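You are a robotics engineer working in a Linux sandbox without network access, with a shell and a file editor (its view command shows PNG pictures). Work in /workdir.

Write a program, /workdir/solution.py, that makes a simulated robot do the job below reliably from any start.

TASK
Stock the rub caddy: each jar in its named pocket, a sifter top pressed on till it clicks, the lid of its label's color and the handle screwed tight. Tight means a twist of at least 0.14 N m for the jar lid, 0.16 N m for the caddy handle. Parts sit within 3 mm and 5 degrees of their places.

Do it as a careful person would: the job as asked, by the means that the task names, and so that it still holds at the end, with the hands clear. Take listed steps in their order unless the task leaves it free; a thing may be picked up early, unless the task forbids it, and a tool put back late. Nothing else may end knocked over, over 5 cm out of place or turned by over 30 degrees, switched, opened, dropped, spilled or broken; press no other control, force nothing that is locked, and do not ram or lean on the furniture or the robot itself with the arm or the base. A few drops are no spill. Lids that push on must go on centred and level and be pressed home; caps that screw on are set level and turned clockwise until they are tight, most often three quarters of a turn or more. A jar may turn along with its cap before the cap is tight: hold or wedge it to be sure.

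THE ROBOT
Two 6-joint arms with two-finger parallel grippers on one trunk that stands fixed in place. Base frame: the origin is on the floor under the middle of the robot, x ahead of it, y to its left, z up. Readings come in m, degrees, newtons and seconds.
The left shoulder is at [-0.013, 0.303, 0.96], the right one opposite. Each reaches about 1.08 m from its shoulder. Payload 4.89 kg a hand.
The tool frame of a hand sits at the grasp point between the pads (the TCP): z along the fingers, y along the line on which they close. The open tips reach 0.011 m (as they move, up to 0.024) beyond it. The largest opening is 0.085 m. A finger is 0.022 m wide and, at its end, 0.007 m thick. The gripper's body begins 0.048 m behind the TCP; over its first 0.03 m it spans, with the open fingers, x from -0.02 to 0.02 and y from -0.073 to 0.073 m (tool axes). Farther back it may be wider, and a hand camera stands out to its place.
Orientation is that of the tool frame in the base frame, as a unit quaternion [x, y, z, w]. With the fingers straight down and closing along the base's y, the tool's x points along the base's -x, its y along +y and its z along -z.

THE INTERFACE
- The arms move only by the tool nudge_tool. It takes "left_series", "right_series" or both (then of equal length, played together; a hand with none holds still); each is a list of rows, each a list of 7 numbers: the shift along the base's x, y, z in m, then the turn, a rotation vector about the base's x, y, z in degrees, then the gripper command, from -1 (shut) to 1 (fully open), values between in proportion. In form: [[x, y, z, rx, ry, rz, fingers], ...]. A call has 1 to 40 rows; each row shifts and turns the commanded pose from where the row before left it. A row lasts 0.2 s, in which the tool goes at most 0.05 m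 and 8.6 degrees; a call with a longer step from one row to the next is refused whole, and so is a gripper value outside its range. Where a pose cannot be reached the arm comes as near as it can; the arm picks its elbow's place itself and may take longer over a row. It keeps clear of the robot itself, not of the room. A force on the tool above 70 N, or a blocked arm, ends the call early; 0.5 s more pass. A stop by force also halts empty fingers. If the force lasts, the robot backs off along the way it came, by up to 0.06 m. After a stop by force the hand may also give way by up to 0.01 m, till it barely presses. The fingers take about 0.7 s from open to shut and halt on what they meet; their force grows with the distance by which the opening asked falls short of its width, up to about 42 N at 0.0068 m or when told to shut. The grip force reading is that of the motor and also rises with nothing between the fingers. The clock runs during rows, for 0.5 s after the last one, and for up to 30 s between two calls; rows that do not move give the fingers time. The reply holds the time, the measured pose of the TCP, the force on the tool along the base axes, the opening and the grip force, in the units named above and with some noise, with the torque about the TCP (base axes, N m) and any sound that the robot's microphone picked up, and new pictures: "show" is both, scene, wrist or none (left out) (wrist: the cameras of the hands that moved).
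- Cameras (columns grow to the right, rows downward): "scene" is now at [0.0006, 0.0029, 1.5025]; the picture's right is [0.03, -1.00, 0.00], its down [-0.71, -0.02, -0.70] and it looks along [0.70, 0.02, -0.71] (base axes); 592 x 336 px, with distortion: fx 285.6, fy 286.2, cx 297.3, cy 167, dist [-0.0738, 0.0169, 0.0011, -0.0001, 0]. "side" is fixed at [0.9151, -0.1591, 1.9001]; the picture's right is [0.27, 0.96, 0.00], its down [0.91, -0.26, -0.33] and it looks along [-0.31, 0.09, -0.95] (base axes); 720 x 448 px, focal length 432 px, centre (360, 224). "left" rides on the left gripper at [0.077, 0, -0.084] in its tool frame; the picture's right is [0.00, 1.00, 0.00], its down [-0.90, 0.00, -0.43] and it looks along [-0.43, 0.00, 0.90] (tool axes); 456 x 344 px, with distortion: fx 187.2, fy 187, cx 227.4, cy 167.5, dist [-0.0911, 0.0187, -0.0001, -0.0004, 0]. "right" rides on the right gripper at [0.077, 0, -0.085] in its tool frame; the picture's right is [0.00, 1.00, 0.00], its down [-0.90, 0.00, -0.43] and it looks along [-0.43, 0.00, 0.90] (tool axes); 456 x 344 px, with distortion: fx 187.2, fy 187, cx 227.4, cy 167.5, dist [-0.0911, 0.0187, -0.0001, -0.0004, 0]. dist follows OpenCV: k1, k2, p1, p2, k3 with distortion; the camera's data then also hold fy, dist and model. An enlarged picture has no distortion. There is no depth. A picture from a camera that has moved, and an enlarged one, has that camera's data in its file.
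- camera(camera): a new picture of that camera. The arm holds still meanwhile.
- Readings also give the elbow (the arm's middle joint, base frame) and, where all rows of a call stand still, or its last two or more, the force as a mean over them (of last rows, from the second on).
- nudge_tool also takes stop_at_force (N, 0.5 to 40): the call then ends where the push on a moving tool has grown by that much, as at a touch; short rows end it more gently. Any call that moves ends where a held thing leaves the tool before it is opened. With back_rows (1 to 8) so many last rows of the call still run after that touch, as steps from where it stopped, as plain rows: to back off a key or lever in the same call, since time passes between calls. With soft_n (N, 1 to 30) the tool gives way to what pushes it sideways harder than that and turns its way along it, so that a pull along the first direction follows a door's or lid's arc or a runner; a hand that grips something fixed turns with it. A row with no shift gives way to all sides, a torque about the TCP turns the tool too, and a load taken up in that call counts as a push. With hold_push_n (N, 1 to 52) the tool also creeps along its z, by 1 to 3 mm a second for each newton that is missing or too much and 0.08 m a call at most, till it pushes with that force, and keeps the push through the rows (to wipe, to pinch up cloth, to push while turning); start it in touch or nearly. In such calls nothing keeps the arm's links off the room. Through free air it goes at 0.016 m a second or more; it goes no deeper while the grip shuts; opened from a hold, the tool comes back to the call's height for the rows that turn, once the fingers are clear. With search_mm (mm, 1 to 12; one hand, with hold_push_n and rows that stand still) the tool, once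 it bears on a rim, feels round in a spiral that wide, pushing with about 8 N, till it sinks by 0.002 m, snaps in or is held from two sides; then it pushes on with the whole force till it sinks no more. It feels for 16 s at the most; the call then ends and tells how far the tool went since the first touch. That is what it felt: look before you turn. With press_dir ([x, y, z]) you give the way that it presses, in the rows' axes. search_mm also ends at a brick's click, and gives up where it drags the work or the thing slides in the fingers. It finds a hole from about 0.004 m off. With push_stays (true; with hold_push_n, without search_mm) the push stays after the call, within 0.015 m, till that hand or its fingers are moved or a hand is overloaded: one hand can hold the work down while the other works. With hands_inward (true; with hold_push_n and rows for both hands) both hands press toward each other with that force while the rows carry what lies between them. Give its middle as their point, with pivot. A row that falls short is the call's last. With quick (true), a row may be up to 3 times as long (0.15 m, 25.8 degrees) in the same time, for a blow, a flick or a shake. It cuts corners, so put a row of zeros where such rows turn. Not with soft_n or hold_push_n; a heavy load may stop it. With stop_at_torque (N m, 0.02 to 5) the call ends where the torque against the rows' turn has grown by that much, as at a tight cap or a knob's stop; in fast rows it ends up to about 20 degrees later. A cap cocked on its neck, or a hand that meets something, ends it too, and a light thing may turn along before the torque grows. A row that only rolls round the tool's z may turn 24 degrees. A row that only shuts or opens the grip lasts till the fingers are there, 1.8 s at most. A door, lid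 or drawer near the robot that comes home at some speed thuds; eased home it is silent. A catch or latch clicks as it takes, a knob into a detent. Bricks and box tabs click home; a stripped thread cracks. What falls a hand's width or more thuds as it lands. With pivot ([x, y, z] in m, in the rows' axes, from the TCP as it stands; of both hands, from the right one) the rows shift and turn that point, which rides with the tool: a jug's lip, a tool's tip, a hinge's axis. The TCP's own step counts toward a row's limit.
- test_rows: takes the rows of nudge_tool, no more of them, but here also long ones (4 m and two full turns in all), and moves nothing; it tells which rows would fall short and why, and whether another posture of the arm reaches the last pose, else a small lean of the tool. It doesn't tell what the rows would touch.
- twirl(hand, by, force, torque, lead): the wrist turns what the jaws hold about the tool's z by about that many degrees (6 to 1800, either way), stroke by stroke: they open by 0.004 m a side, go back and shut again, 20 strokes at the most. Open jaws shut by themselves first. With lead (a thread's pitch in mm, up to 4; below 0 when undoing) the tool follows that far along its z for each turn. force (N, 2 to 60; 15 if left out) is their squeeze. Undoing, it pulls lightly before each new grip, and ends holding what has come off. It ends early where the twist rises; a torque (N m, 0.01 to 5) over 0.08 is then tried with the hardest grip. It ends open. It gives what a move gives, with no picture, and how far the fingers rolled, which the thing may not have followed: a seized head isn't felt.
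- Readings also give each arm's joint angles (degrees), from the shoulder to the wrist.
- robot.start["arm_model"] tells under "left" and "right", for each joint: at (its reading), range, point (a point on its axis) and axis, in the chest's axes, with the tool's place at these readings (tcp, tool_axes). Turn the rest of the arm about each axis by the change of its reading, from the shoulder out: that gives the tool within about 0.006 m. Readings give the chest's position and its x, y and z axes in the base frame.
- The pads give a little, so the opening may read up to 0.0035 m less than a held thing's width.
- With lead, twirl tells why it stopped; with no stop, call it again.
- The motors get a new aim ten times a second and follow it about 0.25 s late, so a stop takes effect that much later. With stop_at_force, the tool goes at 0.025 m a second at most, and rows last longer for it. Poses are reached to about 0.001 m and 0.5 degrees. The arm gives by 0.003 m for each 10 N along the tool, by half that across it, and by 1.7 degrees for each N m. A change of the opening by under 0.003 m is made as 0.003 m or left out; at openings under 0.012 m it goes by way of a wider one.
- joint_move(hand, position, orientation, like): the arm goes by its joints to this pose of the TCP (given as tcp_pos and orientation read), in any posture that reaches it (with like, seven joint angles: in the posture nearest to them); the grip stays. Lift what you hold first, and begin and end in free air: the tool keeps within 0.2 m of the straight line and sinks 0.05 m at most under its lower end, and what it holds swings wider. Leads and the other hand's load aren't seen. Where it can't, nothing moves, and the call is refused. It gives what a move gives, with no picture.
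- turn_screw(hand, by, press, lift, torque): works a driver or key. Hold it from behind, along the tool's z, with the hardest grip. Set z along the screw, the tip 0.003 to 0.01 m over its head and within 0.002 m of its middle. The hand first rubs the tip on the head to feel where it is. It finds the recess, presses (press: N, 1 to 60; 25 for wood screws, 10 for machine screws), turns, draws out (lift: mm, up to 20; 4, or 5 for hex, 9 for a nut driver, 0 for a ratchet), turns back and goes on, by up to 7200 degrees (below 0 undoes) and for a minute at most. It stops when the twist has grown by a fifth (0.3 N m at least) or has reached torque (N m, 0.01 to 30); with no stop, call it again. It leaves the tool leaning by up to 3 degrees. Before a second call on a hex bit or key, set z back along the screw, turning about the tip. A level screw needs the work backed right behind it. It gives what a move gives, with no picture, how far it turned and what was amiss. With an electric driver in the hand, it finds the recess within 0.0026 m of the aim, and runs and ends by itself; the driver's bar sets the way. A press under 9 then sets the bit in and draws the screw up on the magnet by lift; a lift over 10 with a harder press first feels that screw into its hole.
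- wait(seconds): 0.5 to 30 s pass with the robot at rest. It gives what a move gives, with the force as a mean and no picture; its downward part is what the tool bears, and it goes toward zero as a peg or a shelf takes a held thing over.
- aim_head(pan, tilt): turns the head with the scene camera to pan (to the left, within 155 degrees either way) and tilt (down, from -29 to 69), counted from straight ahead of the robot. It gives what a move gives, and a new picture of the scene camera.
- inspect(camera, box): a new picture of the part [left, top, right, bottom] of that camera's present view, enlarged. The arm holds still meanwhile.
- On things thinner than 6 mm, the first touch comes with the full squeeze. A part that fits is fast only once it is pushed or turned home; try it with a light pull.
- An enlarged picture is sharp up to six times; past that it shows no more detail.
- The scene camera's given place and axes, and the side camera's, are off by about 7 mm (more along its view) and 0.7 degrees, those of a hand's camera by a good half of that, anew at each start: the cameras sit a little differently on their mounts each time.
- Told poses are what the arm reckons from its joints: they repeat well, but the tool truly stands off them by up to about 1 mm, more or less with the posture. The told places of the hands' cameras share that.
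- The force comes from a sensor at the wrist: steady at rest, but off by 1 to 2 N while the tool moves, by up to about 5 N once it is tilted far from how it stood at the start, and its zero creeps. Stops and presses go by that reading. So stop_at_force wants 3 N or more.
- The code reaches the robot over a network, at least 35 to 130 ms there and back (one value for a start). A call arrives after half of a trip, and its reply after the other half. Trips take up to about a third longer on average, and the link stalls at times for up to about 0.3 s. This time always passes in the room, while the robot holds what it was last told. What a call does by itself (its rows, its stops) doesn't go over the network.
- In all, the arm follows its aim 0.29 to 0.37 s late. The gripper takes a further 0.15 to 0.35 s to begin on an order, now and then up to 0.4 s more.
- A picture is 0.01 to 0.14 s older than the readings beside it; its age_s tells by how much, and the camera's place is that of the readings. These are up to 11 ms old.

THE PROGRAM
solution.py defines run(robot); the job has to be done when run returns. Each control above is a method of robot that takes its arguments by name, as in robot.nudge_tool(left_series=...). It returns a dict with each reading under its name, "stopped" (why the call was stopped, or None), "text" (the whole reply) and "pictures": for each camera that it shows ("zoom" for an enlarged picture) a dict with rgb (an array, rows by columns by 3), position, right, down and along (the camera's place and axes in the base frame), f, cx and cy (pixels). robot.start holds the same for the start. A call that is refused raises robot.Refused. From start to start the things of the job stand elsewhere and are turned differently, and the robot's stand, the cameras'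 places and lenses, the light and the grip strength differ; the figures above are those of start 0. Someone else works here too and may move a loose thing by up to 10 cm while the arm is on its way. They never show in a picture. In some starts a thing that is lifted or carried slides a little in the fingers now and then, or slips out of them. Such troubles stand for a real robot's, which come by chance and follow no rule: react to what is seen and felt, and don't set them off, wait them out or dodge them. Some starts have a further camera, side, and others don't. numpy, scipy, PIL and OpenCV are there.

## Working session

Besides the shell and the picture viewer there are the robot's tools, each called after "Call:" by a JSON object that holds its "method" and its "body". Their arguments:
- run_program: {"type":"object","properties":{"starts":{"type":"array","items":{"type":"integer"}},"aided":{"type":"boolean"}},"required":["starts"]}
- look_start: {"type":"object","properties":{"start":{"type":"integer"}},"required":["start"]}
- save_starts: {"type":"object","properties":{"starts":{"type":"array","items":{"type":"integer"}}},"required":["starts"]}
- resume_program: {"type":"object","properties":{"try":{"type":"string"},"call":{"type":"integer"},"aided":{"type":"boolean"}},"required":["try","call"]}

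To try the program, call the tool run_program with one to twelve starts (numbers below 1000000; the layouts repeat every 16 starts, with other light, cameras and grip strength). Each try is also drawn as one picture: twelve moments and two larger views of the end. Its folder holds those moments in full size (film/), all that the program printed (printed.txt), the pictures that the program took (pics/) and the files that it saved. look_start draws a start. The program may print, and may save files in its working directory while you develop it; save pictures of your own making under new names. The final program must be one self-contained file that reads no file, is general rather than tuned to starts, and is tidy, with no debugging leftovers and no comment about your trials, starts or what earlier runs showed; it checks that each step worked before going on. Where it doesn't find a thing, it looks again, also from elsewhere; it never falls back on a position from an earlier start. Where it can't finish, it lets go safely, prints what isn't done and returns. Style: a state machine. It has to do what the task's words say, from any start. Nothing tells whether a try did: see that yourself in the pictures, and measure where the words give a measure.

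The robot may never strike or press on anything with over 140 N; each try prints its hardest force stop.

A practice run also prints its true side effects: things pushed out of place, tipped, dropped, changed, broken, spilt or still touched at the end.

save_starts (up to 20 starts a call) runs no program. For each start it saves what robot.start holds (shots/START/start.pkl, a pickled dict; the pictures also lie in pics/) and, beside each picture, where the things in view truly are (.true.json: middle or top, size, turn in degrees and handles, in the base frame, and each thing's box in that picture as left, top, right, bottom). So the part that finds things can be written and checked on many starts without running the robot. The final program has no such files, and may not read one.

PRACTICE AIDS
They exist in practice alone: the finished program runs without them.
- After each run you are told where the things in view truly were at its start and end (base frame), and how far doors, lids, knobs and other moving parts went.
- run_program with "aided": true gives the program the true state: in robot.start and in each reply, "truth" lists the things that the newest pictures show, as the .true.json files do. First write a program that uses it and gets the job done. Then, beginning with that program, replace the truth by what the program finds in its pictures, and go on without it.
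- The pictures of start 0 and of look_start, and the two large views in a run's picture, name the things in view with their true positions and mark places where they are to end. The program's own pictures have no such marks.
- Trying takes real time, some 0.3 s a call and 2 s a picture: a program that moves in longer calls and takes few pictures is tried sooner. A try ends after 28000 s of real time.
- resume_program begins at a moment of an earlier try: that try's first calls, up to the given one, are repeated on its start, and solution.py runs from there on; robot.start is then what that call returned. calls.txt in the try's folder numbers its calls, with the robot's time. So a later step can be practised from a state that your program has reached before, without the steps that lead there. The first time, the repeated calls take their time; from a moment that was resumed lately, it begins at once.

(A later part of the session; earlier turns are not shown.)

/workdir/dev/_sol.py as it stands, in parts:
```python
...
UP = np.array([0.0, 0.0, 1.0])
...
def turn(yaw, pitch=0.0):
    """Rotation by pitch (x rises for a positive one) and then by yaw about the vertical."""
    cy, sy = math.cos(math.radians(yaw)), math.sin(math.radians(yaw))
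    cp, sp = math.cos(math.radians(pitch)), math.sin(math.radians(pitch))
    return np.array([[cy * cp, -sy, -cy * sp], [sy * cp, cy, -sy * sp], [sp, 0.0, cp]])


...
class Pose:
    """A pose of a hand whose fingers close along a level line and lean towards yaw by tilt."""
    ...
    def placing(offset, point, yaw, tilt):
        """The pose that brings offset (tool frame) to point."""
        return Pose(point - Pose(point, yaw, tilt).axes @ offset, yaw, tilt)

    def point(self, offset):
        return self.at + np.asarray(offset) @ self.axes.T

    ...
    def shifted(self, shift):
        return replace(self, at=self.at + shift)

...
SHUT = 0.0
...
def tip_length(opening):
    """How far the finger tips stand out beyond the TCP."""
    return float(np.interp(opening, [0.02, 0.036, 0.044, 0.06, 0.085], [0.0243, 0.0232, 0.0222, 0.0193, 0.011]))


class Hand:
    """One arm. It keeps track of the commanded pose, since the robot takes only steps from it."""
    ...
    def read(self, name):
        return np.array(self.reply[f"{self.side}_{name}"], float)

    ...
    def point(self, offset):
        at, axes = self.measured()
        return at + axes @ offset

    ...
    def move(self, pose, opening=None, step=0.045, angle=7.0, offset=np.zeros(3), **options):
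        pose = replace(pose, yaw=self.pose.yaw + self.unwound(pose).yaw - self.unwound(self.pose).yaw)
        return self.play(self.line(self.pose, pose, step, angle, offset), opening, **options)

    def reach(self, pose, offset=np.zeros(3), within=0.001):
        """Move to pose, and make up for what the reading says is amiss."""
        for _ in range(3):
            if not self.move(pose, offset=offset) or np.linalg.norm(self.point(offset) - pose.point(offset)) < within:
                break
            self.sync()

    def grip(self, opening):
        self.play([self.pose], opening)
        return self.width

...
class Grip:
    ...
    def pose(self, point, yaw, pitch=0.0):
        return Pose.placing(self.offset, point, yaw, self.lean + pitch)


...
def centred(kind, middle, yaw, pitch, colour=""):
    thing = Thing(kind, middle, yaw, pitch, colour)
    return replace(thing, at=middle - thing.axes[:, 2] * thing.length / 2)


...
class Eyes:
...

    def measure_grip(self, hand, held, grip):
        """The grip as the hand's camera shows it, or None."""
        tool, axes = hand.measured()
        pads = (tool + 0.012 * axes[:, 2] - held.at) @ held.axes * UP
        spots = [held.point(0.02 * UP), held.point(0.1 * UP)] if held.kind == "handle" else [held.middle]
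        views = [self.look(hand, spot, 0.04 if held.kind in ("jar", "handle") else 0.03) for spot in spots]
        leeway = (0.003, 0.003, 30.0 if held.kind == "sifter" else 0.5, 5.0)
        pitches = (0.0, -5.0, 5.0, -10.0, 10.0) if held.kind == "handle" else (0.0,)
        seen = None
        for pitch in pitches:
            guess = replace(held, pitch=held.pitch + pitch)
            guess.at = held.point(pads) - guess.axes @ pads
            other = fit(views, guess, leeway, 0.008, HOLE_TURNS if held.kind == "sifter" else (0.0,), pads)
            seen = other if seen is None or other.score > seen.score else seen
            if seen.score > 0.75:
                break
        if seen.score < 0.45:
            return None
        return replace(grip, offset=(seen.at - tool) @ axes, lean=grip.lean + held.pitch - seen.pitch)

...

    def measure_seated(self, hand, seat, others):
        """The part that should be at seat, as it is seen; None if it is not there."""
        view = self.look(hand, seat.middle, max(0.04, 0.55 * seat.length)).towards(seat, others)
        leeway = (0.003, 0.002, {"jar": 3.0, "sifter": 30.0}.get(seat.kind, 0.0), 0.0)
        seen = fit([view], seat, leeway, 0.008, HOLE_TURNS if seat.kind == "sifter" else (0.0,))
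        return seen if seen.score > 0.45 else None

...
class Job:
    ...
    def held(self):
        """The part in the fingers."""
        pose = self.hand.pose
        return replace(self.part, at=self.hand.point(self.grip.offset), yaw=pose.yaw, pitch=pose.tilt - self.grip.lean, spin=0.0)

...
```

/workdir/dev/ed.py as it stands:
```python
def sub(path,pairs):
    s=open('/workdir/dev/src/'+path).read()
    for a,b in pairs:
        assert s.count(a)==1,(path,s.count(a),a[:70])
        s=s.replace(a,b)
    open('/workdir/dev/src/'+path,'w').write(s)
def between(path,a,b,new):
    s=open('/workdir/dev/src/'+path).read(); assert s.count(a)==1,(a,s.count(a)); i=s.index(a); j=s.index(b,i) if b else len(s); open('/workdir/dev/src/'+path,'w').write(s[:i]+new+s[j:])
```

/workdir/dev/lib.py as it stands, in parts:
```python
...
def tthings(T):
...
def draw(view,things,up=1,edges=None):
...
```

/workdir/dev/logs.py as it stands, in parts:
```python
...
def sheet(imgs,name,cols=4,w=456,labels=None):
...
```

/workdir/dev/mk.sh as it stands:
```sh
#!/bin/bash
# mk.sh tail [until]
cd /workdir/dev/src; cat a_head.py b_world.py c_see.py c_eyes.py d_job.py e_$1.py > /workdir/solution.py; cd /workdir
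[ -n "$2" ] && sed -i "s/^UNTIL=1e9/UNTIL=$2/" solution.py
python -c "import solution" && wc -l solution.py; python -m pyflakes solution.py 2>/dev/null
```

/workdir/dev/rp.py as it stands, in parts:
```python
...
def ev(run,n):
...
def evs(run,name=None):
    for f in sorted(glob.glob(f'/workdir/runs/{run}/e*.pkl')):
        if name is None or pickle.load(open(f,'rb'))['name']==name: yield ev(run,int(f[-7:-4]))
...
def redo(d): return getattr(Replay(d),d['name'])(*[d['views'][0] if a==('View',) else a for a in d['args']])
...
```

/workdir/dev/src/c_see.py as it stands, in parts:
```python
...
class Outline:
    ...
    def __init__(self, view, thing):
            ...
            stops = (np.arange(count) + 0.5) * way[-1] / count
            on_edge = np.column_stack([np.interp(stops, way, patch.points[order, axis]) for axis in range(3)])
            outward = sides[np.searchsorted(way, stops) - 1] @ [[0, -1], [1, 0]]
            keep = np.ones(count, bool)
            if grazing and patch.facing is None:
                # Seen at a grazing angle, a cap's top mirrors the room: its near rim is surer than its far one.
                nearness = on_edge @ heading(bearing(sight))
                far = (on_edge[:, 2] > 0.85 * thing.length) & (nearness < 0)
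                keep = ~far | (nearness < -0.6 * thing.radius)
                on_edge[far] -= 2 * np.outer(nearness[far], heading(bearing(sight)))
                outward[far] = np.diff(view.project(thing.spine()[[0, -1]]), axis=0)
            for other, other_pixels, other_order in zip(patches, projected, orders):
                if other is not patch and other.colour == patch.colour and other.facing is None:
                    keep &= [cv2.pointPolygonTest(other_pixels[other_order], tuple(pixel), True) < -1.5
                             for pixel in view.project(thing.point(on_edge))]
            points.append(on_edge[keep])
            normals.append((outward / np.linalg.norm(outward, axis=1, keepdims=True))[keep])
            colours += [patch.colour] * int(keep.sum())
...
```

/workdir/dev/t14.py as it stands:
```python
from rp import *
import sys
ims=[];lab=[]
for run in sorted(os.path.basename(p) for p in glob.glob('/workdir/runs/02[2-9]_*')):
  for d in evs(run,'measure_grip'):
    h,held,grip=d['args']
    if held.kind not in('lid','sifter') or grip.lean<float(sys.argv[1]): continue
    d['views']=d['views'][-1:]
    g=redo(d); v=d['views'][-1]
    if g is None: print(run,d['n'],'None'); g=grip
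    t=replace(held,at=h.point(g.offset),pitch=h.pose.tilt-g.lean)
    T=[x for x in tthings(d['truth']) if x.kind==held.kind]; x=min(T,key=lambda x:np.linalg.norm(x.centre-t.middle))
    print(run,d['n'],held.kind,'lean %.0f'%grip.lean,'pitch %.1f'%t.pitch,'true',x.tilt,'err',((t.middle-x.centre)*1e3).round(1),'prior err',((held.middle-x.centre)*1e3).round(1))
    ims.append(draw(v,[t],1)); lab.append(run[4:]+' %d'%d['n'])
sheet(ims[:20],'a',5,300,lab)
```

View /workdir/view/a.png

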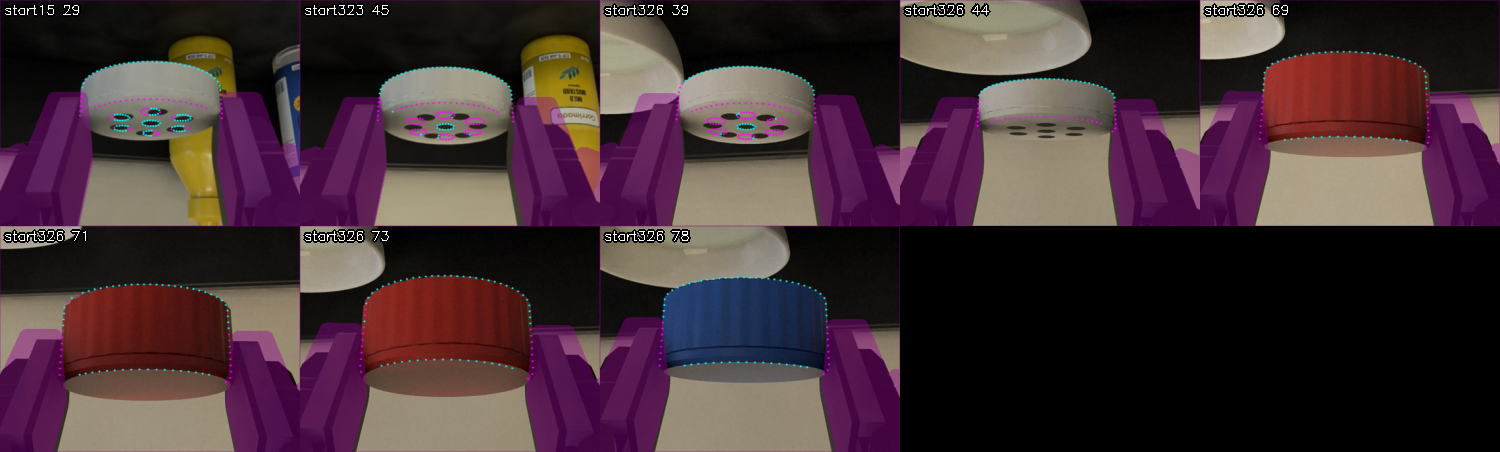

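```bash
cd /workdir/dev; cat > t15.py <<'E'
from rp import *
ims=[]
for n in (69,71,78):
    d=ev('024_start326',n); h,held,grip=d['args']; d['views']=d['views'][-1:]; g=redo(d); v=d['views'][-1]
    t=replace(held,at=h.point(g.offset),pitch=h.pose.tilt-g.lean)
    x=min([x for x in tthings(d['truth']) if x.kind==held.kind],key=lambda x:np.linalg.norm(x.centre-t.middle))
    tr=centred('lid',x.centre,t.yaw,float(x.tilt),t.colour)
    ims+= [draw(v,[t],2),draw(v,[tr],2)]
    print((t.middle-x.centre)@v.axes*1e3, v.mount*1e3)
sheet(ims,'a',2,700)
E
python t15.py
```

```text
[0.02 0.9  2.72] [ 0.23 -0.35  1.5  -1.83  5.6  -9.63]
[0.55 0.73 3.91] [ 0.23 -0.35  1.5  -1.83  5.6  -9.63]
[0.19 0.57 1.  ] [ 0.23 -0.35  1.5  -1.83  5.6  -9.63]
```

View /workdir/view/a.png

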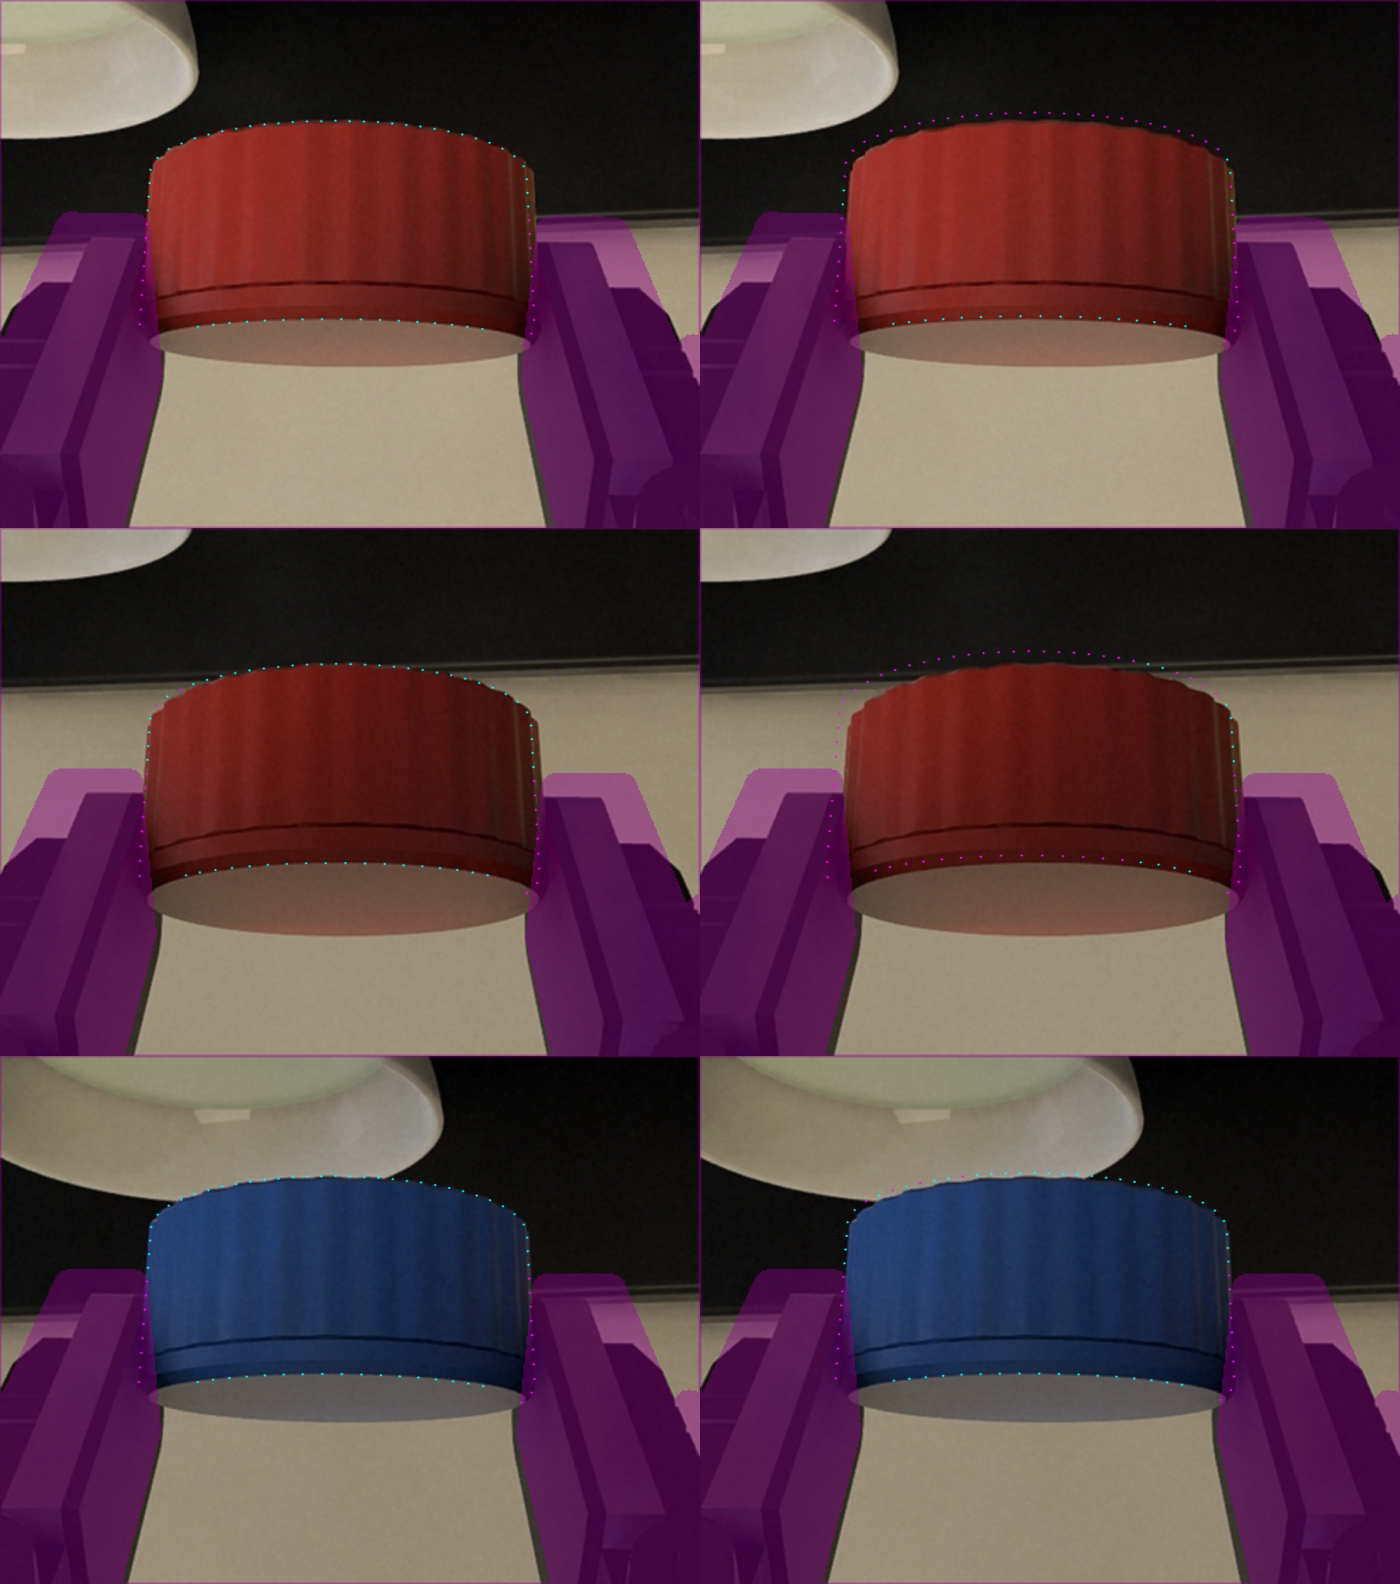

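```bash
cd /workdir; grep -nE "snap|click|thud|crack" runs/024_start326/trace.txt | cut -c1-200; ls runs/024_start326 | grep -v "^e[0-9]"; grep -h "press_on_top" runs/0*/trace.txt | grep stopped | cut -c1-200 | head -20; for f in runs/0*/trace.txt; do grep -l press_on_top $f; done
```

```text
96: 198  258.8 l press                  p [ 999.3   77.2 1038.8] yaw  -11.5 tilt  38.3 F [-0.9 -0.2 16.6] T [ 0.01 -0.07  0.09] w 36.4 g 26  : snap
135: 249  338.5 r press                  p [ 960.6 -110.5 1040. ] yaw  -11.7 tilt  31.4 F [ 0.3  0.2 19.6] T [-0.14  0.04 -0.04] w 36.4 g 26  : snap
151: 271  371.3 r press                  p [ 950.6 -187.6 1039.3] yaw    0.5 tilt  20.6 F [-0.8  0.5 16.1] T [-0.08  0.02 -0.02] w 35.2 g 25  : snap
397: 545  851.0 l turn_to<tighten<screw  p [ 981.4    5.2 1037.6] yaw  -19.0 tilt  44.8 F [-0.3 -2.8  1. ] T [ 0.06 -0.11  0.32] w 44.4 g 26  : snap
calls.txt
film
film.png
out.txt
pics
printed.txt
solution.py
trace.txt
 215  257.9 l press_on_top           p [ 684.9  499.  1044.7] yaw   44.0 tilt   0.3 F [-1.8 -0.2  3.5] T [-0.05 -0.06 -0.01] w 0.0 g 18 stopped in row 12 (left hand): the force on the to : snap
 227  302.2 l press_on_top           p [ 978.6    2.5 1046.4] yaw  -11.5 tilt  54.0 F [ 0.9 -1.5 -0.2] T [0.08 0.08 0.17] w 0.0 g 20 stopped in row 15 (left hand): the force on the to 
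runs/020_start1/trace.txt
runs/024_start326/trace.txt
```

```bash
cd /workdir; awk '$1>=190 && $1<=203' runs/024_start326/trace.txt | cut -c1-200;  awk '$1>=241 && $1<=254' runs/024_start326/trace.txt | cut -c1-200; sed -n 225,229p runs/024_start326/calls.txt | cut -c1-300
```

```text
 192  249.2 l insert                 p [ 991.3   79.4 1054.1] yaw  -11.6 tilt  49.4 F [ 0.1 -1.5  0.7] T [0.13 0.1  0.19] w 36.4 g 26  
 193  252.2 l insert                 p [1001.    77.3 1042.2] yaw  -11.6 tilt  37.6 F [ 0.2 -1.5 -0.3] T [0.12 0.08 0.15] w 36.4 g 26  
 194  253.6 l insert                 p [ 999.9   77.3 1040.7] yaw  -11.6 tilt  37.8 F [ 0.1 -1.6  0.2] T [0.16 0.09 0.18] w 36.4 g 26 stopped in row 2 (left hand): the force on the too 
 195  255.4 l press                  p [ 999.7   77.3 1040.2] yaw  -11.5 tilt  38.0 F [-0.9 -0.6 10.5] T [0.14 0.09 0.15] w 36.4 g 26  
 196  256.5 l press                  p [ 999.9   77.3 1040.1] yaw  -11.6 tilt  38.2 F [ 0.4 -1.1 12.8] T [0.09 0.02 0.12] w 36.4 g 26  
 197  257.6 l press                  p [1000.    77.1 1040. ] yaw  -11.5 tilt  38.2 F [-0.9  0.4 16.5] T [0.04 0.04 0.08] w 36.4 g 26  
 198  258.8 l press                  p [ 999.3   77.2 1038.8] yaw  -11.5 tilt  38.3 F [-0.9 -0.2 16.6] T [ 0.01 -0.07  0.09] w 36.4 g 26  : snap
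 199  260.1 l press                  p [1000.8   77.2 1039.3] yaw  -11.5 tilt  37.3 F [0.1 0.  2.3] T [0.09 0.01 0.08] w 36.4 g 26  
 200  261.6 l let_go<press           p [1000.6   77.4 1038.1] yaw  -11.5 tilt  37.3 F [ 0.3 -0.5 -0.6] T [0.03 0.01 0.07] w 43.2 g 0  
 201  262.9 l rise<check             p [1000.4   77.4 1093.4] yaw  -11.4 tilt  37.2 F [ 0.5 -0.5  0.6] T [0.05 0.13 0.07] w 43.2 g 0  
 203  267.5 l fetch                  p [ 680.5  -72.1 1110.4] yaw  -44.0 tilt  45.3 F [-0.2 -0.6 -0.8] T [-0.01 -0.07  0.1 ] w 47.2 g 0  
 243  329.3 r insert                 p [ 952.4 -109.4 1056. ] yaw  -11.5 tilt  42.0 F [0.1 0.1 0.9] T [-0.01  0.08  0.03] w 36.4 g 25  
 244  332.2 r insert                 p [ 961.7 -110.8 1043.8] yaw  -11.6 tilt  30.5 F [0.1 0.3 0.3] T [-0.04  0.05  0.01] w 36.4 g 26  
 245  333.4 r insert                 p [ 961.4 -110.9 1041.3] yaw  -11.6 tilt  30.6 F [-0.4  0.2  1.9] T [0.   0.1  0.02] w 36.4 g 25 stopped in row 2 (right hand): the force on the to 
 246  335.2 r press                  p [ 961.1 -111.  1040.9] yaw  -11.8 tilt  31.1 F [-0.8  0.5 12.7] T [-0.04  0.08  0.01] w 36.4 g 26  
 247  336.3 r press                  p [ 961.1 -111.  1040.8] yaw  -11.7 tilt  31.2 F [-1.   0.  15.8] T [-0.01  0.04  0.03] w 36.4 g 26  
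 248  337.4 r press                  p [ 960.8 -110.8 1040.8] yaw  -11.7 tilt  31.3 F [ 1.   0.9 17.1] T [-0.02 -0.03  0.03] w 36.4 g 25  
 249  338.5 r press                  p [ 960.6 -110.5 1040. ] yaw  -11.7 tilt  31.4 F [ 0.3  0.2 19.6] T [-0.14  0.04 -0.04] w 36.4 g 26  : snap
 250  339.9 r press                  p [ 961.3 -110.7 1040. ] yaw  -11.6 tilt  30.6 F [0.7 0.3 0.8] T [-0.02  0.06  0.01] w 36.4 g 26  
 251  341.4 r let_go<press           p [ 962.2 -110.7 1040.1] yaw  -11.6 tilt  30.6 F [0.5 0.3 0.6] T [-0.04  0.1  -0.01] w 43.2 g 0  
 252  342.7 r rise<check             p [ 961.3 -110.8 1094.9] yaw  -11.6 tilt  30.4 F [0.4 0.3 1.1] T [-0.03  0.11  0.  ] w 43.2 g 0  
 254  347.4 r fetch                  p [ 695.2 -286.  1109.9] yaw   77.9 tilt  19.8 F [ 0.4 -0.5  0.3] T [ 0.04  0.06 -0.02] w 47.2 g 0  
225 297.7 s nudge_tool
226 298.6 s nudge_tool
227 302.2 s nudge_tool
228 303.5 s nudge_tool
229 303.6 s inspect
```

```bash
cd /workdir/dev; python - <<'E'
from ed import *
sub('c_see.py',[("""                keep = ~far | (nearness < -0.6 * thing.radius)
""","""                keep = ~far | (nearness < -0.6 * thing.radius) & (thing.kind == "lid")
""")])
E
python t14.py 25
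cat > src/e_x1.py <<'E'

def run(robot):
    np.set_printoptions(suppress=True,precision=2,linewidth=200)
    hand=Hand(robot,'left'); hand.opening=0.0436
    def truth():
        r=robot.camera(camera='left'); T=r['truth']
        for t in T:
            if t['name'] in('sifter top','pork rub jar') and np.hypot(t['centre'][0]-.99,t['centre'][1])<.02: print('   ',t['name'],np.array(t['centre'])*1e3,t.get('tilt'),{k:v for k,v in t.items() if k not in('name','centre','tilt','box','size','foot_top_z','yaw')})
    truth()
    hand.grip(SHUT)
    tips = np.array([0.011, 0.0, tip_length(SHUT)])
    on_top = Pose.placing(tips, np.array([.991,.0005,1.0226]), hand.pose.yaw, 45.)
    hand.reach(on_top.shifted(0.006 * UP))
    for k in range(14):
        hand.move(hand.pose.shifted(-0.003*UP),step=0.002)
        print(k,hand.read('tcp_pos')*1e3,hand.point(tips)*1e3,hand.read('ft_force'),hand.read('wrist_torque'),hand.clicks,hand.reply['stopped'])
        if hand.clicks or hand.read('ft_force')[2]>45: break
    truth()
E
./mk.sh x1
```

```text
022_start0 70 lid lean 30 pitch -0.5 true 0 err [-0.  -0.5 -0.1] prior err [ 0.1  0.2 -0.4]
022_start15 29 sifter lean 37 pitch 1.0 true 2 err [ 0.5 -0.4  0.3] prior err [ 4.2  1.4 -0.3]
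022_start15 34 sifter lean 30 pitch 1.5 true 2 err [ 0.2 -0.9  0.3] prior err [ 2.6  0.4 -1.2]
022_start15 39 sifter lean 30 pitch -0.6 true 0 err [-0.4 -0.8  1.1] prior err [-0.9 -0.  -0.5]
022_start15 44 sifter lean 30 pitch 0.2 true 1 err [-0.2 -1.3  0.9] prior err [ 0.4 -0.1  0.5]
022_start15 49 lid lean 30 pitch -0.4 true 0 err [ 0.1 -1.4  0.6] prior err [-0.3 -0.5  0.5]
022_start15 54 lid lean 30 pitch -0.1 true 0 err [-0.2 -0.9  0.4] prior err [-0.1  0.2  0.7]
022_start15 59 lid lean 30 pitch 0.4 true 1 err [ 0.7 -0.7  0.5] prior err [ 0.1 -0.   0.2]
022_start2 37 sifter lean 30 pitch -0.2 true 0 err [-1.3 -0.5  0.1] prior err [-1.6  0.1 -0.1]
024_start320 10 sifter lean 32 pitch -0.5 true 0 err [-0.8 -0.4  0.2] prior err [-0.3  0.3 -0.4]
024_start320 68 lid lean 30 pitch 2.6 true 3 err [-1.5  0.5  0.2] prior err [-0.1  0.5 -0.5]
024_start323 40 sifter lean 30 pitch -0.6 true 0 err [-0.6 -1.9 -1.4] prior err [-1.5 -0.8 -0.9]
024_start323 45 sifter lean 37 pitch 0.4 true 0 err [-0.1 -2.  -0.6] prior err [-1.2 -1.   0.3]
024_start323 60 lid lean 30 pitch -0.9 true 1 err [ 0.3 -2.3 -0.8] prior err [-1.6 -1.4  0.2]
024_start323 65 lid lean 30 pitch -0.0 true 0 err [-0.1  0.2 -0.7] prior err [-1.3  0.1  0.9]
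024_start324 47 sifter lean 30 pitch -0.2 true 0 err [-1.8 -1.2 -0.8] prior err [-2.3 -0.9 -0.4]
024_start324 57 lid lean 30 pitch 0.4 true 1 err [-1.  -0.5 -0.9] prior err [-1.7 -0.5  0.8]
024_start324 72 lid lean 30 pitch 0.1 true 0 err [ 0.7 -0.4 -0.5] prior err [-0.5  0.3  0.5]
024_start325 30 sifter lean 30 pitch -0.5 true 0 err [-0.5  1.  -0.2] prior err [-0.6  0.7 -0.1]
024_start326 39 sifter lean 37 pitch 0.3 true 0 err [-0.5  0.5  0.9] prior err [0.4 0.6 0.1]
024_start326 44 sifter lean 45 pitch 0.6 true 0 err [0.4 0.2 0.4] prior err [ 0.1  0.4 -0.4]
024_start326 49 sifter lean 30 pitch -0.4 true 0 err [-1.6  0.6  0.6] prior err [-1.2  0.8 -0.6]
024_start326 59 lid lean 30 pitch 0.0 true 0 err [ 0.1 -0.   0.3] prior err [0.3 0.1 0.3]
024_start326 64 lid lean 30 pitch -0.3 true 0 err [-0.7  0.2  0.6] prior err [-1.   0.6  0.3]
024_start326 69 lid lean 45 pitch 0.3 true 0 err [ 2.8 -0.5 -0. ] prior err [1.8 0.3 0.2]
024_start326 71 lid lean 53 pitch 9.3 true 11 err [ 4.  -0.2 -0.1] prior err [ 3.7 -0.5 -2. ]
024_start326 73 lid lean 45 pitch 4.6 true 5 err [ 2.8 -0.1 -0.4] prior err [ 2.9 -0.5 -1.3]
024_start326 78 lid lean 45 pitch 0.9 true 0 err [ 1.1 -0.   0.2] prior err [0.8 0.3 0.1]
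1783 solution.py
```

Call:
{"method": "resume_program", "body": {"try": "024_start326", "call": 224, "aided": true}}

```text
start 326: the program ran to its end; ended at 315 s after 18 calls; force stops 0; side effects: rub sifter1 is still touched; picture: runs/025_start326/film.png
truly, at the start (base frame, m): rub caddy middle [0.974, -0.056, 0.935], turned -101.0 degrees; beef rub jar middle [0.792, -0.168, 0.958], turned -9.0 degrees; pork rub jar middle [0.855, 0.177, 0.958], turned -105.0 degrees; chicken rub jar middle [0.723, -0.363, 0.958], turned 2.0 degrees; lamb rub jar middle [0.738, 0.166, 0.958], turned -166.0 degrees; sifter top middle [0.677, 0.012, 0.915], turned -88.0 degrees; jar lid middle [0.739, 0.03, 0.92], turned 173.0 degrees; sifter top middle [0.723, -0.167, 0.914], turned 142.0 degrees; jar lid middle [0.811, 0.055, 0.92], turned -69.0 degrees; sifter top middle [0.847, -0.099, 0.914], turned 48.0 degrees; jar lid middle [0.955, -0.288, 0.92], turned 58.0 degrees; sifter top middle [0.695, -0.286, 0.914], turned 0.0 degrees; jar lid middle [0.765, -0.087, 0.92], turned -90.0 degrees; caddy handle middle [0.744, -0.23, 0.925], turned -174.0 degrees; empty pepper mill middle [0.94, -0.63, 0.969], turned 0.0 degrees
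truly, at the end (base frame, m): rub caddy middle [0.973, -0.055, 0.935], turned -102.0 degrees; beef rub jar middle [1.006, 0.076, 0.97], turned -12.0 degrees; pork rub jar middle [0.99, 0.0, 0.97], turned -102.0 degrees; chicken rub jar middle [0.967, -0.112, 0.97], turned -12.0 degrees; lamb rub jar middle [0.952, -0.188, 0.97], turned 169.0 degrees; sifter top middle [0.677, 0.012, 0.915], turned -88.0 degrees; jar lid middle [0.739, 0.03, 0.92], turned 173.0 degrees; sifter top middle [0.988, 0.0, 1.02], turned 168.0 degrees; jar lid middle [0.811, 0.055, 0.92], turned -69.0 degrees; sifter top middle [1.006, 0.076, 1.017], turned 74.0 degrees; jar lid middle [0.955, -0.288, 0.92], turned 58.0 degrees; sifter top middle [0.695, -0.286, 0.914], turned 0.0 degrees; jar lid middle [0.765, -0.087, 0.92], turned -90.0 degrees; caddy handle middle [0.744, -0.23, 0.925], turned -174.0 degrees; bowl of soapy water middle [1.16, -0.08, 0.944], turned 0.0 degrees; cutlery drawer middle [0.906, 0.1, 0.758], slid to 0.0 (shut 0.0, open 0.425)
truly, parts that move: cutlery drawer slides from 0 (shut) to 425 (open) mm: 0 at the start, 0 to 0 on the way, 0 at the end; corner drawer slides from 0 (shut) to 425 (open) mm: 0 at the start, 0 to 0 on the way, 0 at the end; dial turns from 0 (shut) to 355 (open) degrees: 0 at the start, 0 to 0 on the way, 0 at the end
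    pork rub jar [990.   1. 970.] 0 {}
    sifter top [ 988.    0. 1021.] 12 {}
0 [ 981.8    2.4 1050.9] [ 990.88    0.61 1025.88] [ 0.4 -1.8  0.3] [0.14 0.05 0.19] 0 None
1 [ 981.5    2.4 1050.5] [ 990.88    0.48 1025.6 ] [ 0.6 -2.2  3.7] [0.16 0.04 0.22] 0 None
2 [ 981.2    2.5 1050.2] [ 990.69    0.56 1025.35] [ 1.7 -1.9  7.9] [0.16 0.05 0.22] 0 None
3 [ 981.1    2.4 1049.6] [ 990.64    0.46 1024.77] [-0.5 -1.2 11.1] [0.11 0.   0.17] 0 None
4 [ 980.9    2.4 1049.4] [ 990.61    0.44 1024.64] [-0.1 -0.8 13.7] [ 0.1  -0.05  0.17] 0 None
5 [ 980.8    2.3 1049.3] [ 990.62    0.33 1024.58] [ 0.6 -0.9 17.2] [ 0.11 -0.17  0.21] 0 None
6 [ 980.8    2.4 1049.3] [ 990.54    0.27 1024.56] [-1.1 -0.8 21.5] [ 0.11 -0.28  0.21] 0 None
7 [ 980.4    2.5 1049. ] [ 990.38    0.51 1024.34] [ 0.8 -1.5 25.6] [-0.14 -0.17 -0.03] 0 None
8 [ 980.1    2.4 1048.9] [ 990.18    0.29 1024.29] [ 0.8 -0.2 30. ] [ 0.04 -0.32  0.19] 0 None
9 [ 979.9    2.6 1048.8] [ 990.09    0.54 1024.24] [ 3.2 -4.1 33.2] [-0.07 -0.27  0.06] 0 None
10 [ 979.9    2.4 1048.8] [ 990.09    0.34 1024.24] [ 1.3  0.2 36.5] [ 0.22 -0.44  0.35] 0 None
11 [ 979.8    2.6 1048.7] [ 990.15    0.52 1024.2 ] [ 2.2  0.7 40.8] [ 0.18 -0.46  0.29] 0 None
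12 [ 979.6    2.6 1048.7] [ 990.04    0.4  1024.25] [ 3.1 -2.4 42.3] [-0.07 -0.44  0.1 ] 0 None
13 [ 979.4    2.4 1048.5] [ 989.97    0.3  1024.1 ] [ 1.2 -0.1 49.7] [-0.05 -0.38  0.13] 0 None
    pork rub jar [990.   0. 970.] 0 {}
    sifter top [ 988.    0. 1020.] 15 {}
```

```bash
cd /workdir/dev; cat > t16.py <<'E'
from rp import *
import sys
rows=[]
for run in sorted(os.path.basename(p) for p in glob.glob('/workdir/runs/02[2-9]_*')):
  for d in evs(run,'measure_grip'):
    h,held,grip=d['args']
    if held.kind!='jar': continue
    d['views']=d['views'][-1:]
    g=redo(d)
    if g is None: print(run,d['n'],'None'); continue
    t=replace(held,at=h.point(g.offset),pitch=h.pose.tilt-g.lean)
    x=min([x for x in tthings(d['truth']) if x.kind==held.kind],key=lambda x:np.linalg.norm(x.centre-t.middle))
    rows.append((round(grip.lean),run,d['n'],'pitch %.1f prior %.1f true %s'%(t.pitch,held.pitch,x.tilt),'err',((t.middle-x.centre)@turn(t.yaw)*1e3).round(1),'prior err',((held.middle-x.centre)@turn(t.yaw)*1e3).round(1)))
for r in sorted(rows,key=lambda r:r[:3]): print(*r)
E
python t16.py; awk '$1>=95 && $1<=120' /workdir/runs/024_start326/trace.txt | cut -c1-170
```

```text
0 024_start329 24 pitch 20.2 prior 20.0 true 20 err [-0.4  0.7 -1.5] prior err [-1.2  0.5 -0.4]
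20 022_start0 9 pitch 2.3 prior 0.0 true 2 err [ 0.9 -0.1  0.7] prior err [1.3 0.6 2.5]
20 022_start0 14 pitch 0.0 prior 0.0 true 0 err [0.8 0.4 0.5] prior err [0.2 0.9 0.7]
20 022_start1 8 pitch 0.2 prior 0.0 true 0 err [-1.  -0.2  0.2] prior err [-0.4 -0.  -0.3]
20 022_start1 13 pitch 1.7 prior 0.0 true 2 err [-0.5 -0.3  0.1] prior err [-0.3 -0.2  2.4]
20 022_start1 18 pitch 0.2 prior 0.0 true 0 err [-0.2  0.1  0.1] prior err [-0.4  0.7 -0.4]
20 022_start1 23 pitch 2.4 prior 0.0 true 2 err [-0.1  0.2  0.2] prior err [0.4 0.4 2.2]
20 022_start15 14 pitch 0.6 prior 0.0 true 0 err [ 0.1 -1.4  0.9] prior err [ 0.  -0.5  0.8]
20 022_start2 17 pitch -0.0 prior 0.0 true 0 err [ 0.7 -0.8 -0.2] prior err [ 0.3 -0.3 -0.8]
20 022_start2 22 pitch 0.2 prior 0.0 true 0 err [-1.1 -0.9 -0.5] prior err [-1.3 -0.3 -0.4]
20 022_start2 27 pitch 0.2 prior 0.0 true 0 err [-1.3 -0.4  0.1] prior err [-1.7  0.1 -0.1]
20 022_start2 32 pitch 0.4 prior 0.0 true 0 err [-0.8 -0.8  0.3] prior err [-1.4 -0.1  0.2]
20 024_start320 13 pitch 0.1 prior 0.0 true 0 err [-0.5  0.1 -0.4] prior err [-1.2  0.7 -0.2]
20 024_start320 18 pitch 0.1 prior 0.0 true 0 err [-0.1 -0.3 -0.1] prior err [-0.3  0.4  0.3]
20 024_start323 10 pitch 1.2 prior 0.0 true 0 err [-1.6  0.  -0.8] prior err [-1.7  0.6 -0.1]
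20 024_start323 15 pitch 0.1 prior 0.0 true 0 err [ 0.4 -2.1 -0.8] prior err [-0.3 -0.9  0.3]
20 024_start324 10 pitch 1.0 prior 0.0 true 0 err [-1.9 -0.5 -1. ] prior err [-2.7 -0.7  0. ]
20 024_start324 20 pitch 0.2 prior 0.0 true 0 err [ 0.1 -0.9 -0.4] prior err [-0.1 -0.4 -0.2]
20 024_start324 25 pitch 0.3 prior 0.0 true 0 err [ 0.8 -0.2 -0.4] prior err [ 0.6  0.2 -0.1]
20 024_start325 10 pitch 0.2 prior 0.0 true 0 err [-0.6 -1.5  0.1] prior err [-0.4 -1.1 -0.4]
20 024_start325 15 pitch 0.9 prior 0.0 true 0 err [-0.   0.  -0.6] prior err [ 1.1  0.2 -0.4]
20 024_start325 20 pitch 0.1 prior 0.0 true 0 err [ 0.   0.7 -0.4] prior err [-0.7  0.2 -0.2]
20 024_start326 10 pitch 0.3 prior 0.0 true 0 err [-0.5  0.5  0.5] prior err [-0.3  1.2 -0.5]
20 024_start329 9 pitch 0.8 prior 0.0 true 0 err [-0.4  0.8 -0. ] prior err [-0.3  0.1  0.4]
20 024_start329 14 pitch 0.3 prior 0.0 true 0 err [-0.9  1.3 -0.9] prior err [-1.4  0.7 -0.4]
20 024_start329 19 pitch 0.5 prior 0.0 true 0 err [-0.8  1.4 -0.7] prior err [-0.9  0.7 -0.3]
30 022_start15 9 pitch 0.3 prior 0.0 true 0 err [-0.8 -0.7  0.6] prior err [-0.1 -0.6  0. ]
39 024_start324 32 pitch -3.1 prior 0.0 true 7 err [ 0.3 -0.9  0.5] prior err [-3.1 -0.4  2.3]
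43 024_start326 17 pitch -0.2 prior 0.0 true 2 err [-0.8  0.4  0.9] prior err [-1.1  0.4  1.1]
43 024_start326 19 pitch 0.2 prior 0.0 true 2 err [-1.1 -0.1  0.8] prior err [-0.9 -0.3  0.6]
45 022_start0 19 pitch 2.7 prior 0.0 true 0 err [ 0.1 -0.1  1.4] prior err [ 1.1  1.  -0.9]
45 022_start0 24 pitch 1.3 prior 0.0 true 0 err [ 0.  -0.8  1.6] prior err [ 0.8 -0.1  0.8]
45 022_start15 19 pitch 1.2 prior 0.0 true 0 err [ 0.1 -1.1  1.1] prior err [ 0.7 -0.5  0. ]
45 022_start15 24 pitch 3.3 prior 0.0 true 2 err [ 0.  -0.8  0.5] prior err [-0.1 -0.3  1.7]
45 024_start320 23 pitch 2.1 prior 0.0 true 0 err [-0.7  0.4  1.1] prior err [ 0.1  0.2 -0.4]
45 024_start320 28 pitch 2.1 prior 0.0 true 0 err [-1.6  0.8  0.1] prior err [-0.7  0.4 -0.6]
45 024_start323 20 pitch 1.3 prior 0.0 true 0 err [ 0.4 -2.2 -0.4] prior err [-0.8 -1.6  0.4]
45 024_start323 25 pitch 1.5 prior 0.0 true 0 err [ 0.9 -1.9 -0.6] prior err [ 0.5 -1.   0.2]
45 024_start325 25 pitch 0.8 prior 0.0 true 0 err [ 1.   0.7 -0.2] prior err [0.5 0.  0.6]
45 024_start326 15 pitch 2.0 prior 0.0 true 0 err [-0.5 -0.1  0.9] prior err [ 0.4  0.3 -0.2]
45 024_start326 24 pitch 1.1 prior 0.0 true 0 err [-0.3  0.9  1.3] prior err [ 0.7  0.9 -0.4]
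45 024_start326 29 pitch 1.2 prior 0.0 true 0 err [0.7 0.  1.1] prior err [2.  0.4 0.3]
  98  109.3 r insert                 p [ 969.3 -113.2 1026.8] yaw  -11.4 tilt  43.0 F [ 0.4  1.2 -0.6] T [-0.13  0.16 -0.08] w 44.0 g 26  
  99  110.2 r insert                 p [ 970.4 -113.9 1026.3] yaw  -11.5 tilt  43.1 F [ 0.5  1.7 -0.1] T [-0.16  0.22 -0.11] w 44.0 g 26  
 100  111.1 r insert                 p [ 969.7 -113.7 1026.6] yaw  -11.0 tilt  43.1 F [ 0.7  1.6 -0.4] T [-0.18  0.2  -0.12] w 44.0 g 26  
 101  113.3 r insert                 p [ 970.4 -113.4 1016.1] yaw  -11.0 tilt  43.1 F [2.6 1.6 0. ] T [-0.2   0.16 -0.11] w 44.0 g 26 stopped in row 8 (right hand): the f
 102  114.6 r insert                 p [ 970.  -112.8 1029.1] yaw  -11.1 tilt  42.4 F [ 0.6  0.9 -1.4] T [-0.11  0.12 -0.06] w 44.0 g 26  
 103  115.8 r aim                    p [ 969.  -113.6 1033.9] yaw  -11.6 tilt  42.6 F [ 1.1  1.3 -1.5] T [-0.16  0.17 -0.12] w 44.0 g 25  
 107  117.5 r insert                 p [ 968.8 -113.3 1026.1] yaw  -11.6 tilt  43.2 F [ 0.9  1.  -1.3] T [-0.11  0.16 -0.06] w 44.0 g 26  
 108  119.7 r insert                 p [ 969.3 -113.4 1016.8] yaw  -11.5 tilt  43.4 F [ 1.9  0.8 -0.4] T [-0.12  0.   -0.03] w 44.0 g 26 stopped in row 8 (right hand): th
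 109  121.0 r insert                 p [ 969.2 -113.2 1028.8] yaw  -11.4 tilt  43.0 F [ 0.6  1.  -1.5] T [-0.12  0.1  -0.06] w 44.0 g 26  
 110  122.1 r aim                    p [ 968.4 -113.  1033.6] yaw  -11.4 tilt  43.0 F [ 1.5  0.9 -0.6] T [-0.1   0.29 -0.08] w 44.0 g 25  
 114  123.9 r insert                 p [ 969.2 -111.9 1025.7] yaw  -11.5 tilt  42.4 F [ 0.8  1.9 -0.1] T [-0.19  0.24 -0.14] w 44.0 g 26  
 115  124.8 r insert                 p [ 969.4 -112.  1026.6] yaw  -11.5 tilt  43.0 F [ 1.   1.9 -0.4] T [-0.22  0.25 -0.15] w 44.0 g 26  
 116  125.7 r insert                 p [ 969.4 -112.1 1025.7] yaw  -11.4 tilt  43.0 F [ 1.   1.9 -0.6] T [-0.21  0.22 -0.14] w 44.0 g 26  
 117  128.7 r insert                 p [ 969.1 -112.2  998.1] yaw  -11.5 tilt  43.4 F [ 0.4 -0.2  5.8] T [-0.28  0.12 -0.06] w 44.0 g 26  
 118  131.0 r let_go<check           p [ 969.4 -112.2  995.3] yaw  -11.5 tilt  42.9 F [1.1 0.8 1.2] T [-0.07  0.21 -0.03] w 51.6 g 0  
 119  132.3 r rise<check             p [ 969.2 -112.1 1049.8] yaw  -11.1 tilt  43.0 F [0.4 1.4 0.9] T [-0.15  0.13 -0.1 ] w 51.6 g 0  
```

```bash
cd /workdir/dev; cat > t16.py <<'E'
from rp import *
import sys
D=[];M=[]
for run in sorted(os.path.basename(p) for p in glob.glob('/workdir/runs/02[2-4]_*')):
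  for d in evs(run,'measure_grip'):
    if d['args'][1].kind=='jar': d['views']=d['views'][-1:]; D.append(d)
  for d in evs(run,'measure_seated'):
    if d['args'][1].kind=='jar': d['views']=d['views'][-1:]; M.append(d)
for hw,lo,hi in ((.0181,.0336,.0698),(.0179,.0336,.0698),(.0183,.0336,.0698),(.0181,.0339,.0698),(.0181,.0333,.0698),(.0181,.0336,.0701),(.0181,.0336,.0695)):
  S.LABEL_HALF_WIDTH=hw; S.LABEL_SPAN=(lo,hi); R={20:[],45:[]}
  for d in D:
    h,held,grip=d['args']; g=redo(d)
    t=replace(held,at=h.point(g.offset),pitch=h.pose.tilt-g.lean)
    x=min([x for x in tthings(d['truth']) if x.kind==held.kind],key=lambda x:np.linalg.norm(x.centre-t.middle))
    if x.tilt==0 and round(grip.lean) in R: R[round(grip.lean)].append([t.pitch,*((t.at-x.at)@turn(t.yaw)*1e3)])
  E=[]
  for d in M:
    t=redo(d); x=min([x for x in tthings(d['truth']) if x.kind=='jar'],key=lambda x:np.linalg.norm(x.centre-t.middle)); E.append((t.at-x.at)@turn(d['args'][0].pose.yaw)*1e3)
  print(hw,lo,hi,*[(k,np.mean(v,0),np.std(v,0)) for k,v in R.items()],np.mean(E,0))
E
python t16.py | sed 's/array//g'
```

```text
0.0181 0.0336 0.0698 (20, ([ 0.36, -0.09, -0.21, -0.19]), ([0.34, 0.63, 0.86, 0.5 ])) (45, ([ 1.57,  1.34, -0.3 ,  0.71]), ([0.55, 0.61, 1.02, 0.75])) [-0.   -0.35  0.19]
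0.0179 0.0336 0.0698 (20, ([ 0.94, -0.39, -0.21,  0.79]), ([0.33, 0.63, 0.86, 0.49])) (45, ([ 3.15,  1.77, -0.31,  1.59]), ([0.54, 0.65, 1.02, 0.74])) [-0.57 -0.35  1.09]
0.0183 0.0336 0.0698 (20, ([-0.24,  0.2 , -0.2 , -1.19]), ([0.34, 0.63, 0.86, 0.52])) (45, ([-0.16,  0.78, -0.3 , -0.2 ]), ([0.59, 0.59, 1.02, 0.75])) [ 0.54 -0.36 -0.69]
0.0181 0.0339 0.0698 (20, ([-0.11, -0.52, -0.21, -0.48]), ([0.34, 0.63, 0.86, 0.5 ])) (45, ([ 0.22,  0.15, -0.3 ,  0.09]), ([0.58, 0.61, 1.01, 0.75])) [-0.22 -0.36  0.44]
0.0181 0.0333 0.0698 (20, ([ 0.81,  0.33, -0.21,  0.09]), ([0.34, 0.63, 0.86, 0.5 ])) (45, ([ 2.82,  2.43, -0.31,  1.31]), ([0.55, 0.62, 1.02, 0.76])) [ 0.2  -0.35 -0.04]
0.0181 0.0336 0.0701 (20, ([ 0.81,  0.33, -0.21, -0.21]), ([0.34, 0.63, 0.86, 0.51])) (45, ([ 2.83,  2.45, -0.31,  1.02]), ([0.55, 0.62, 1.02, 0.75])) [ 0.18 -0.35 -0.31]
0.0181 0.0336 0.0695 (20, ([-0.12, -0.52, -0.21, -0.19]), ([0.34, 0.63, 0.86, 0.5 ])) (45, ([ 0.2 ,  0.14, -0.3 ,  0.38]), ([0.58, 0.61, 1.01, 0.74])) [-0.21 -0.36  0.71]
```

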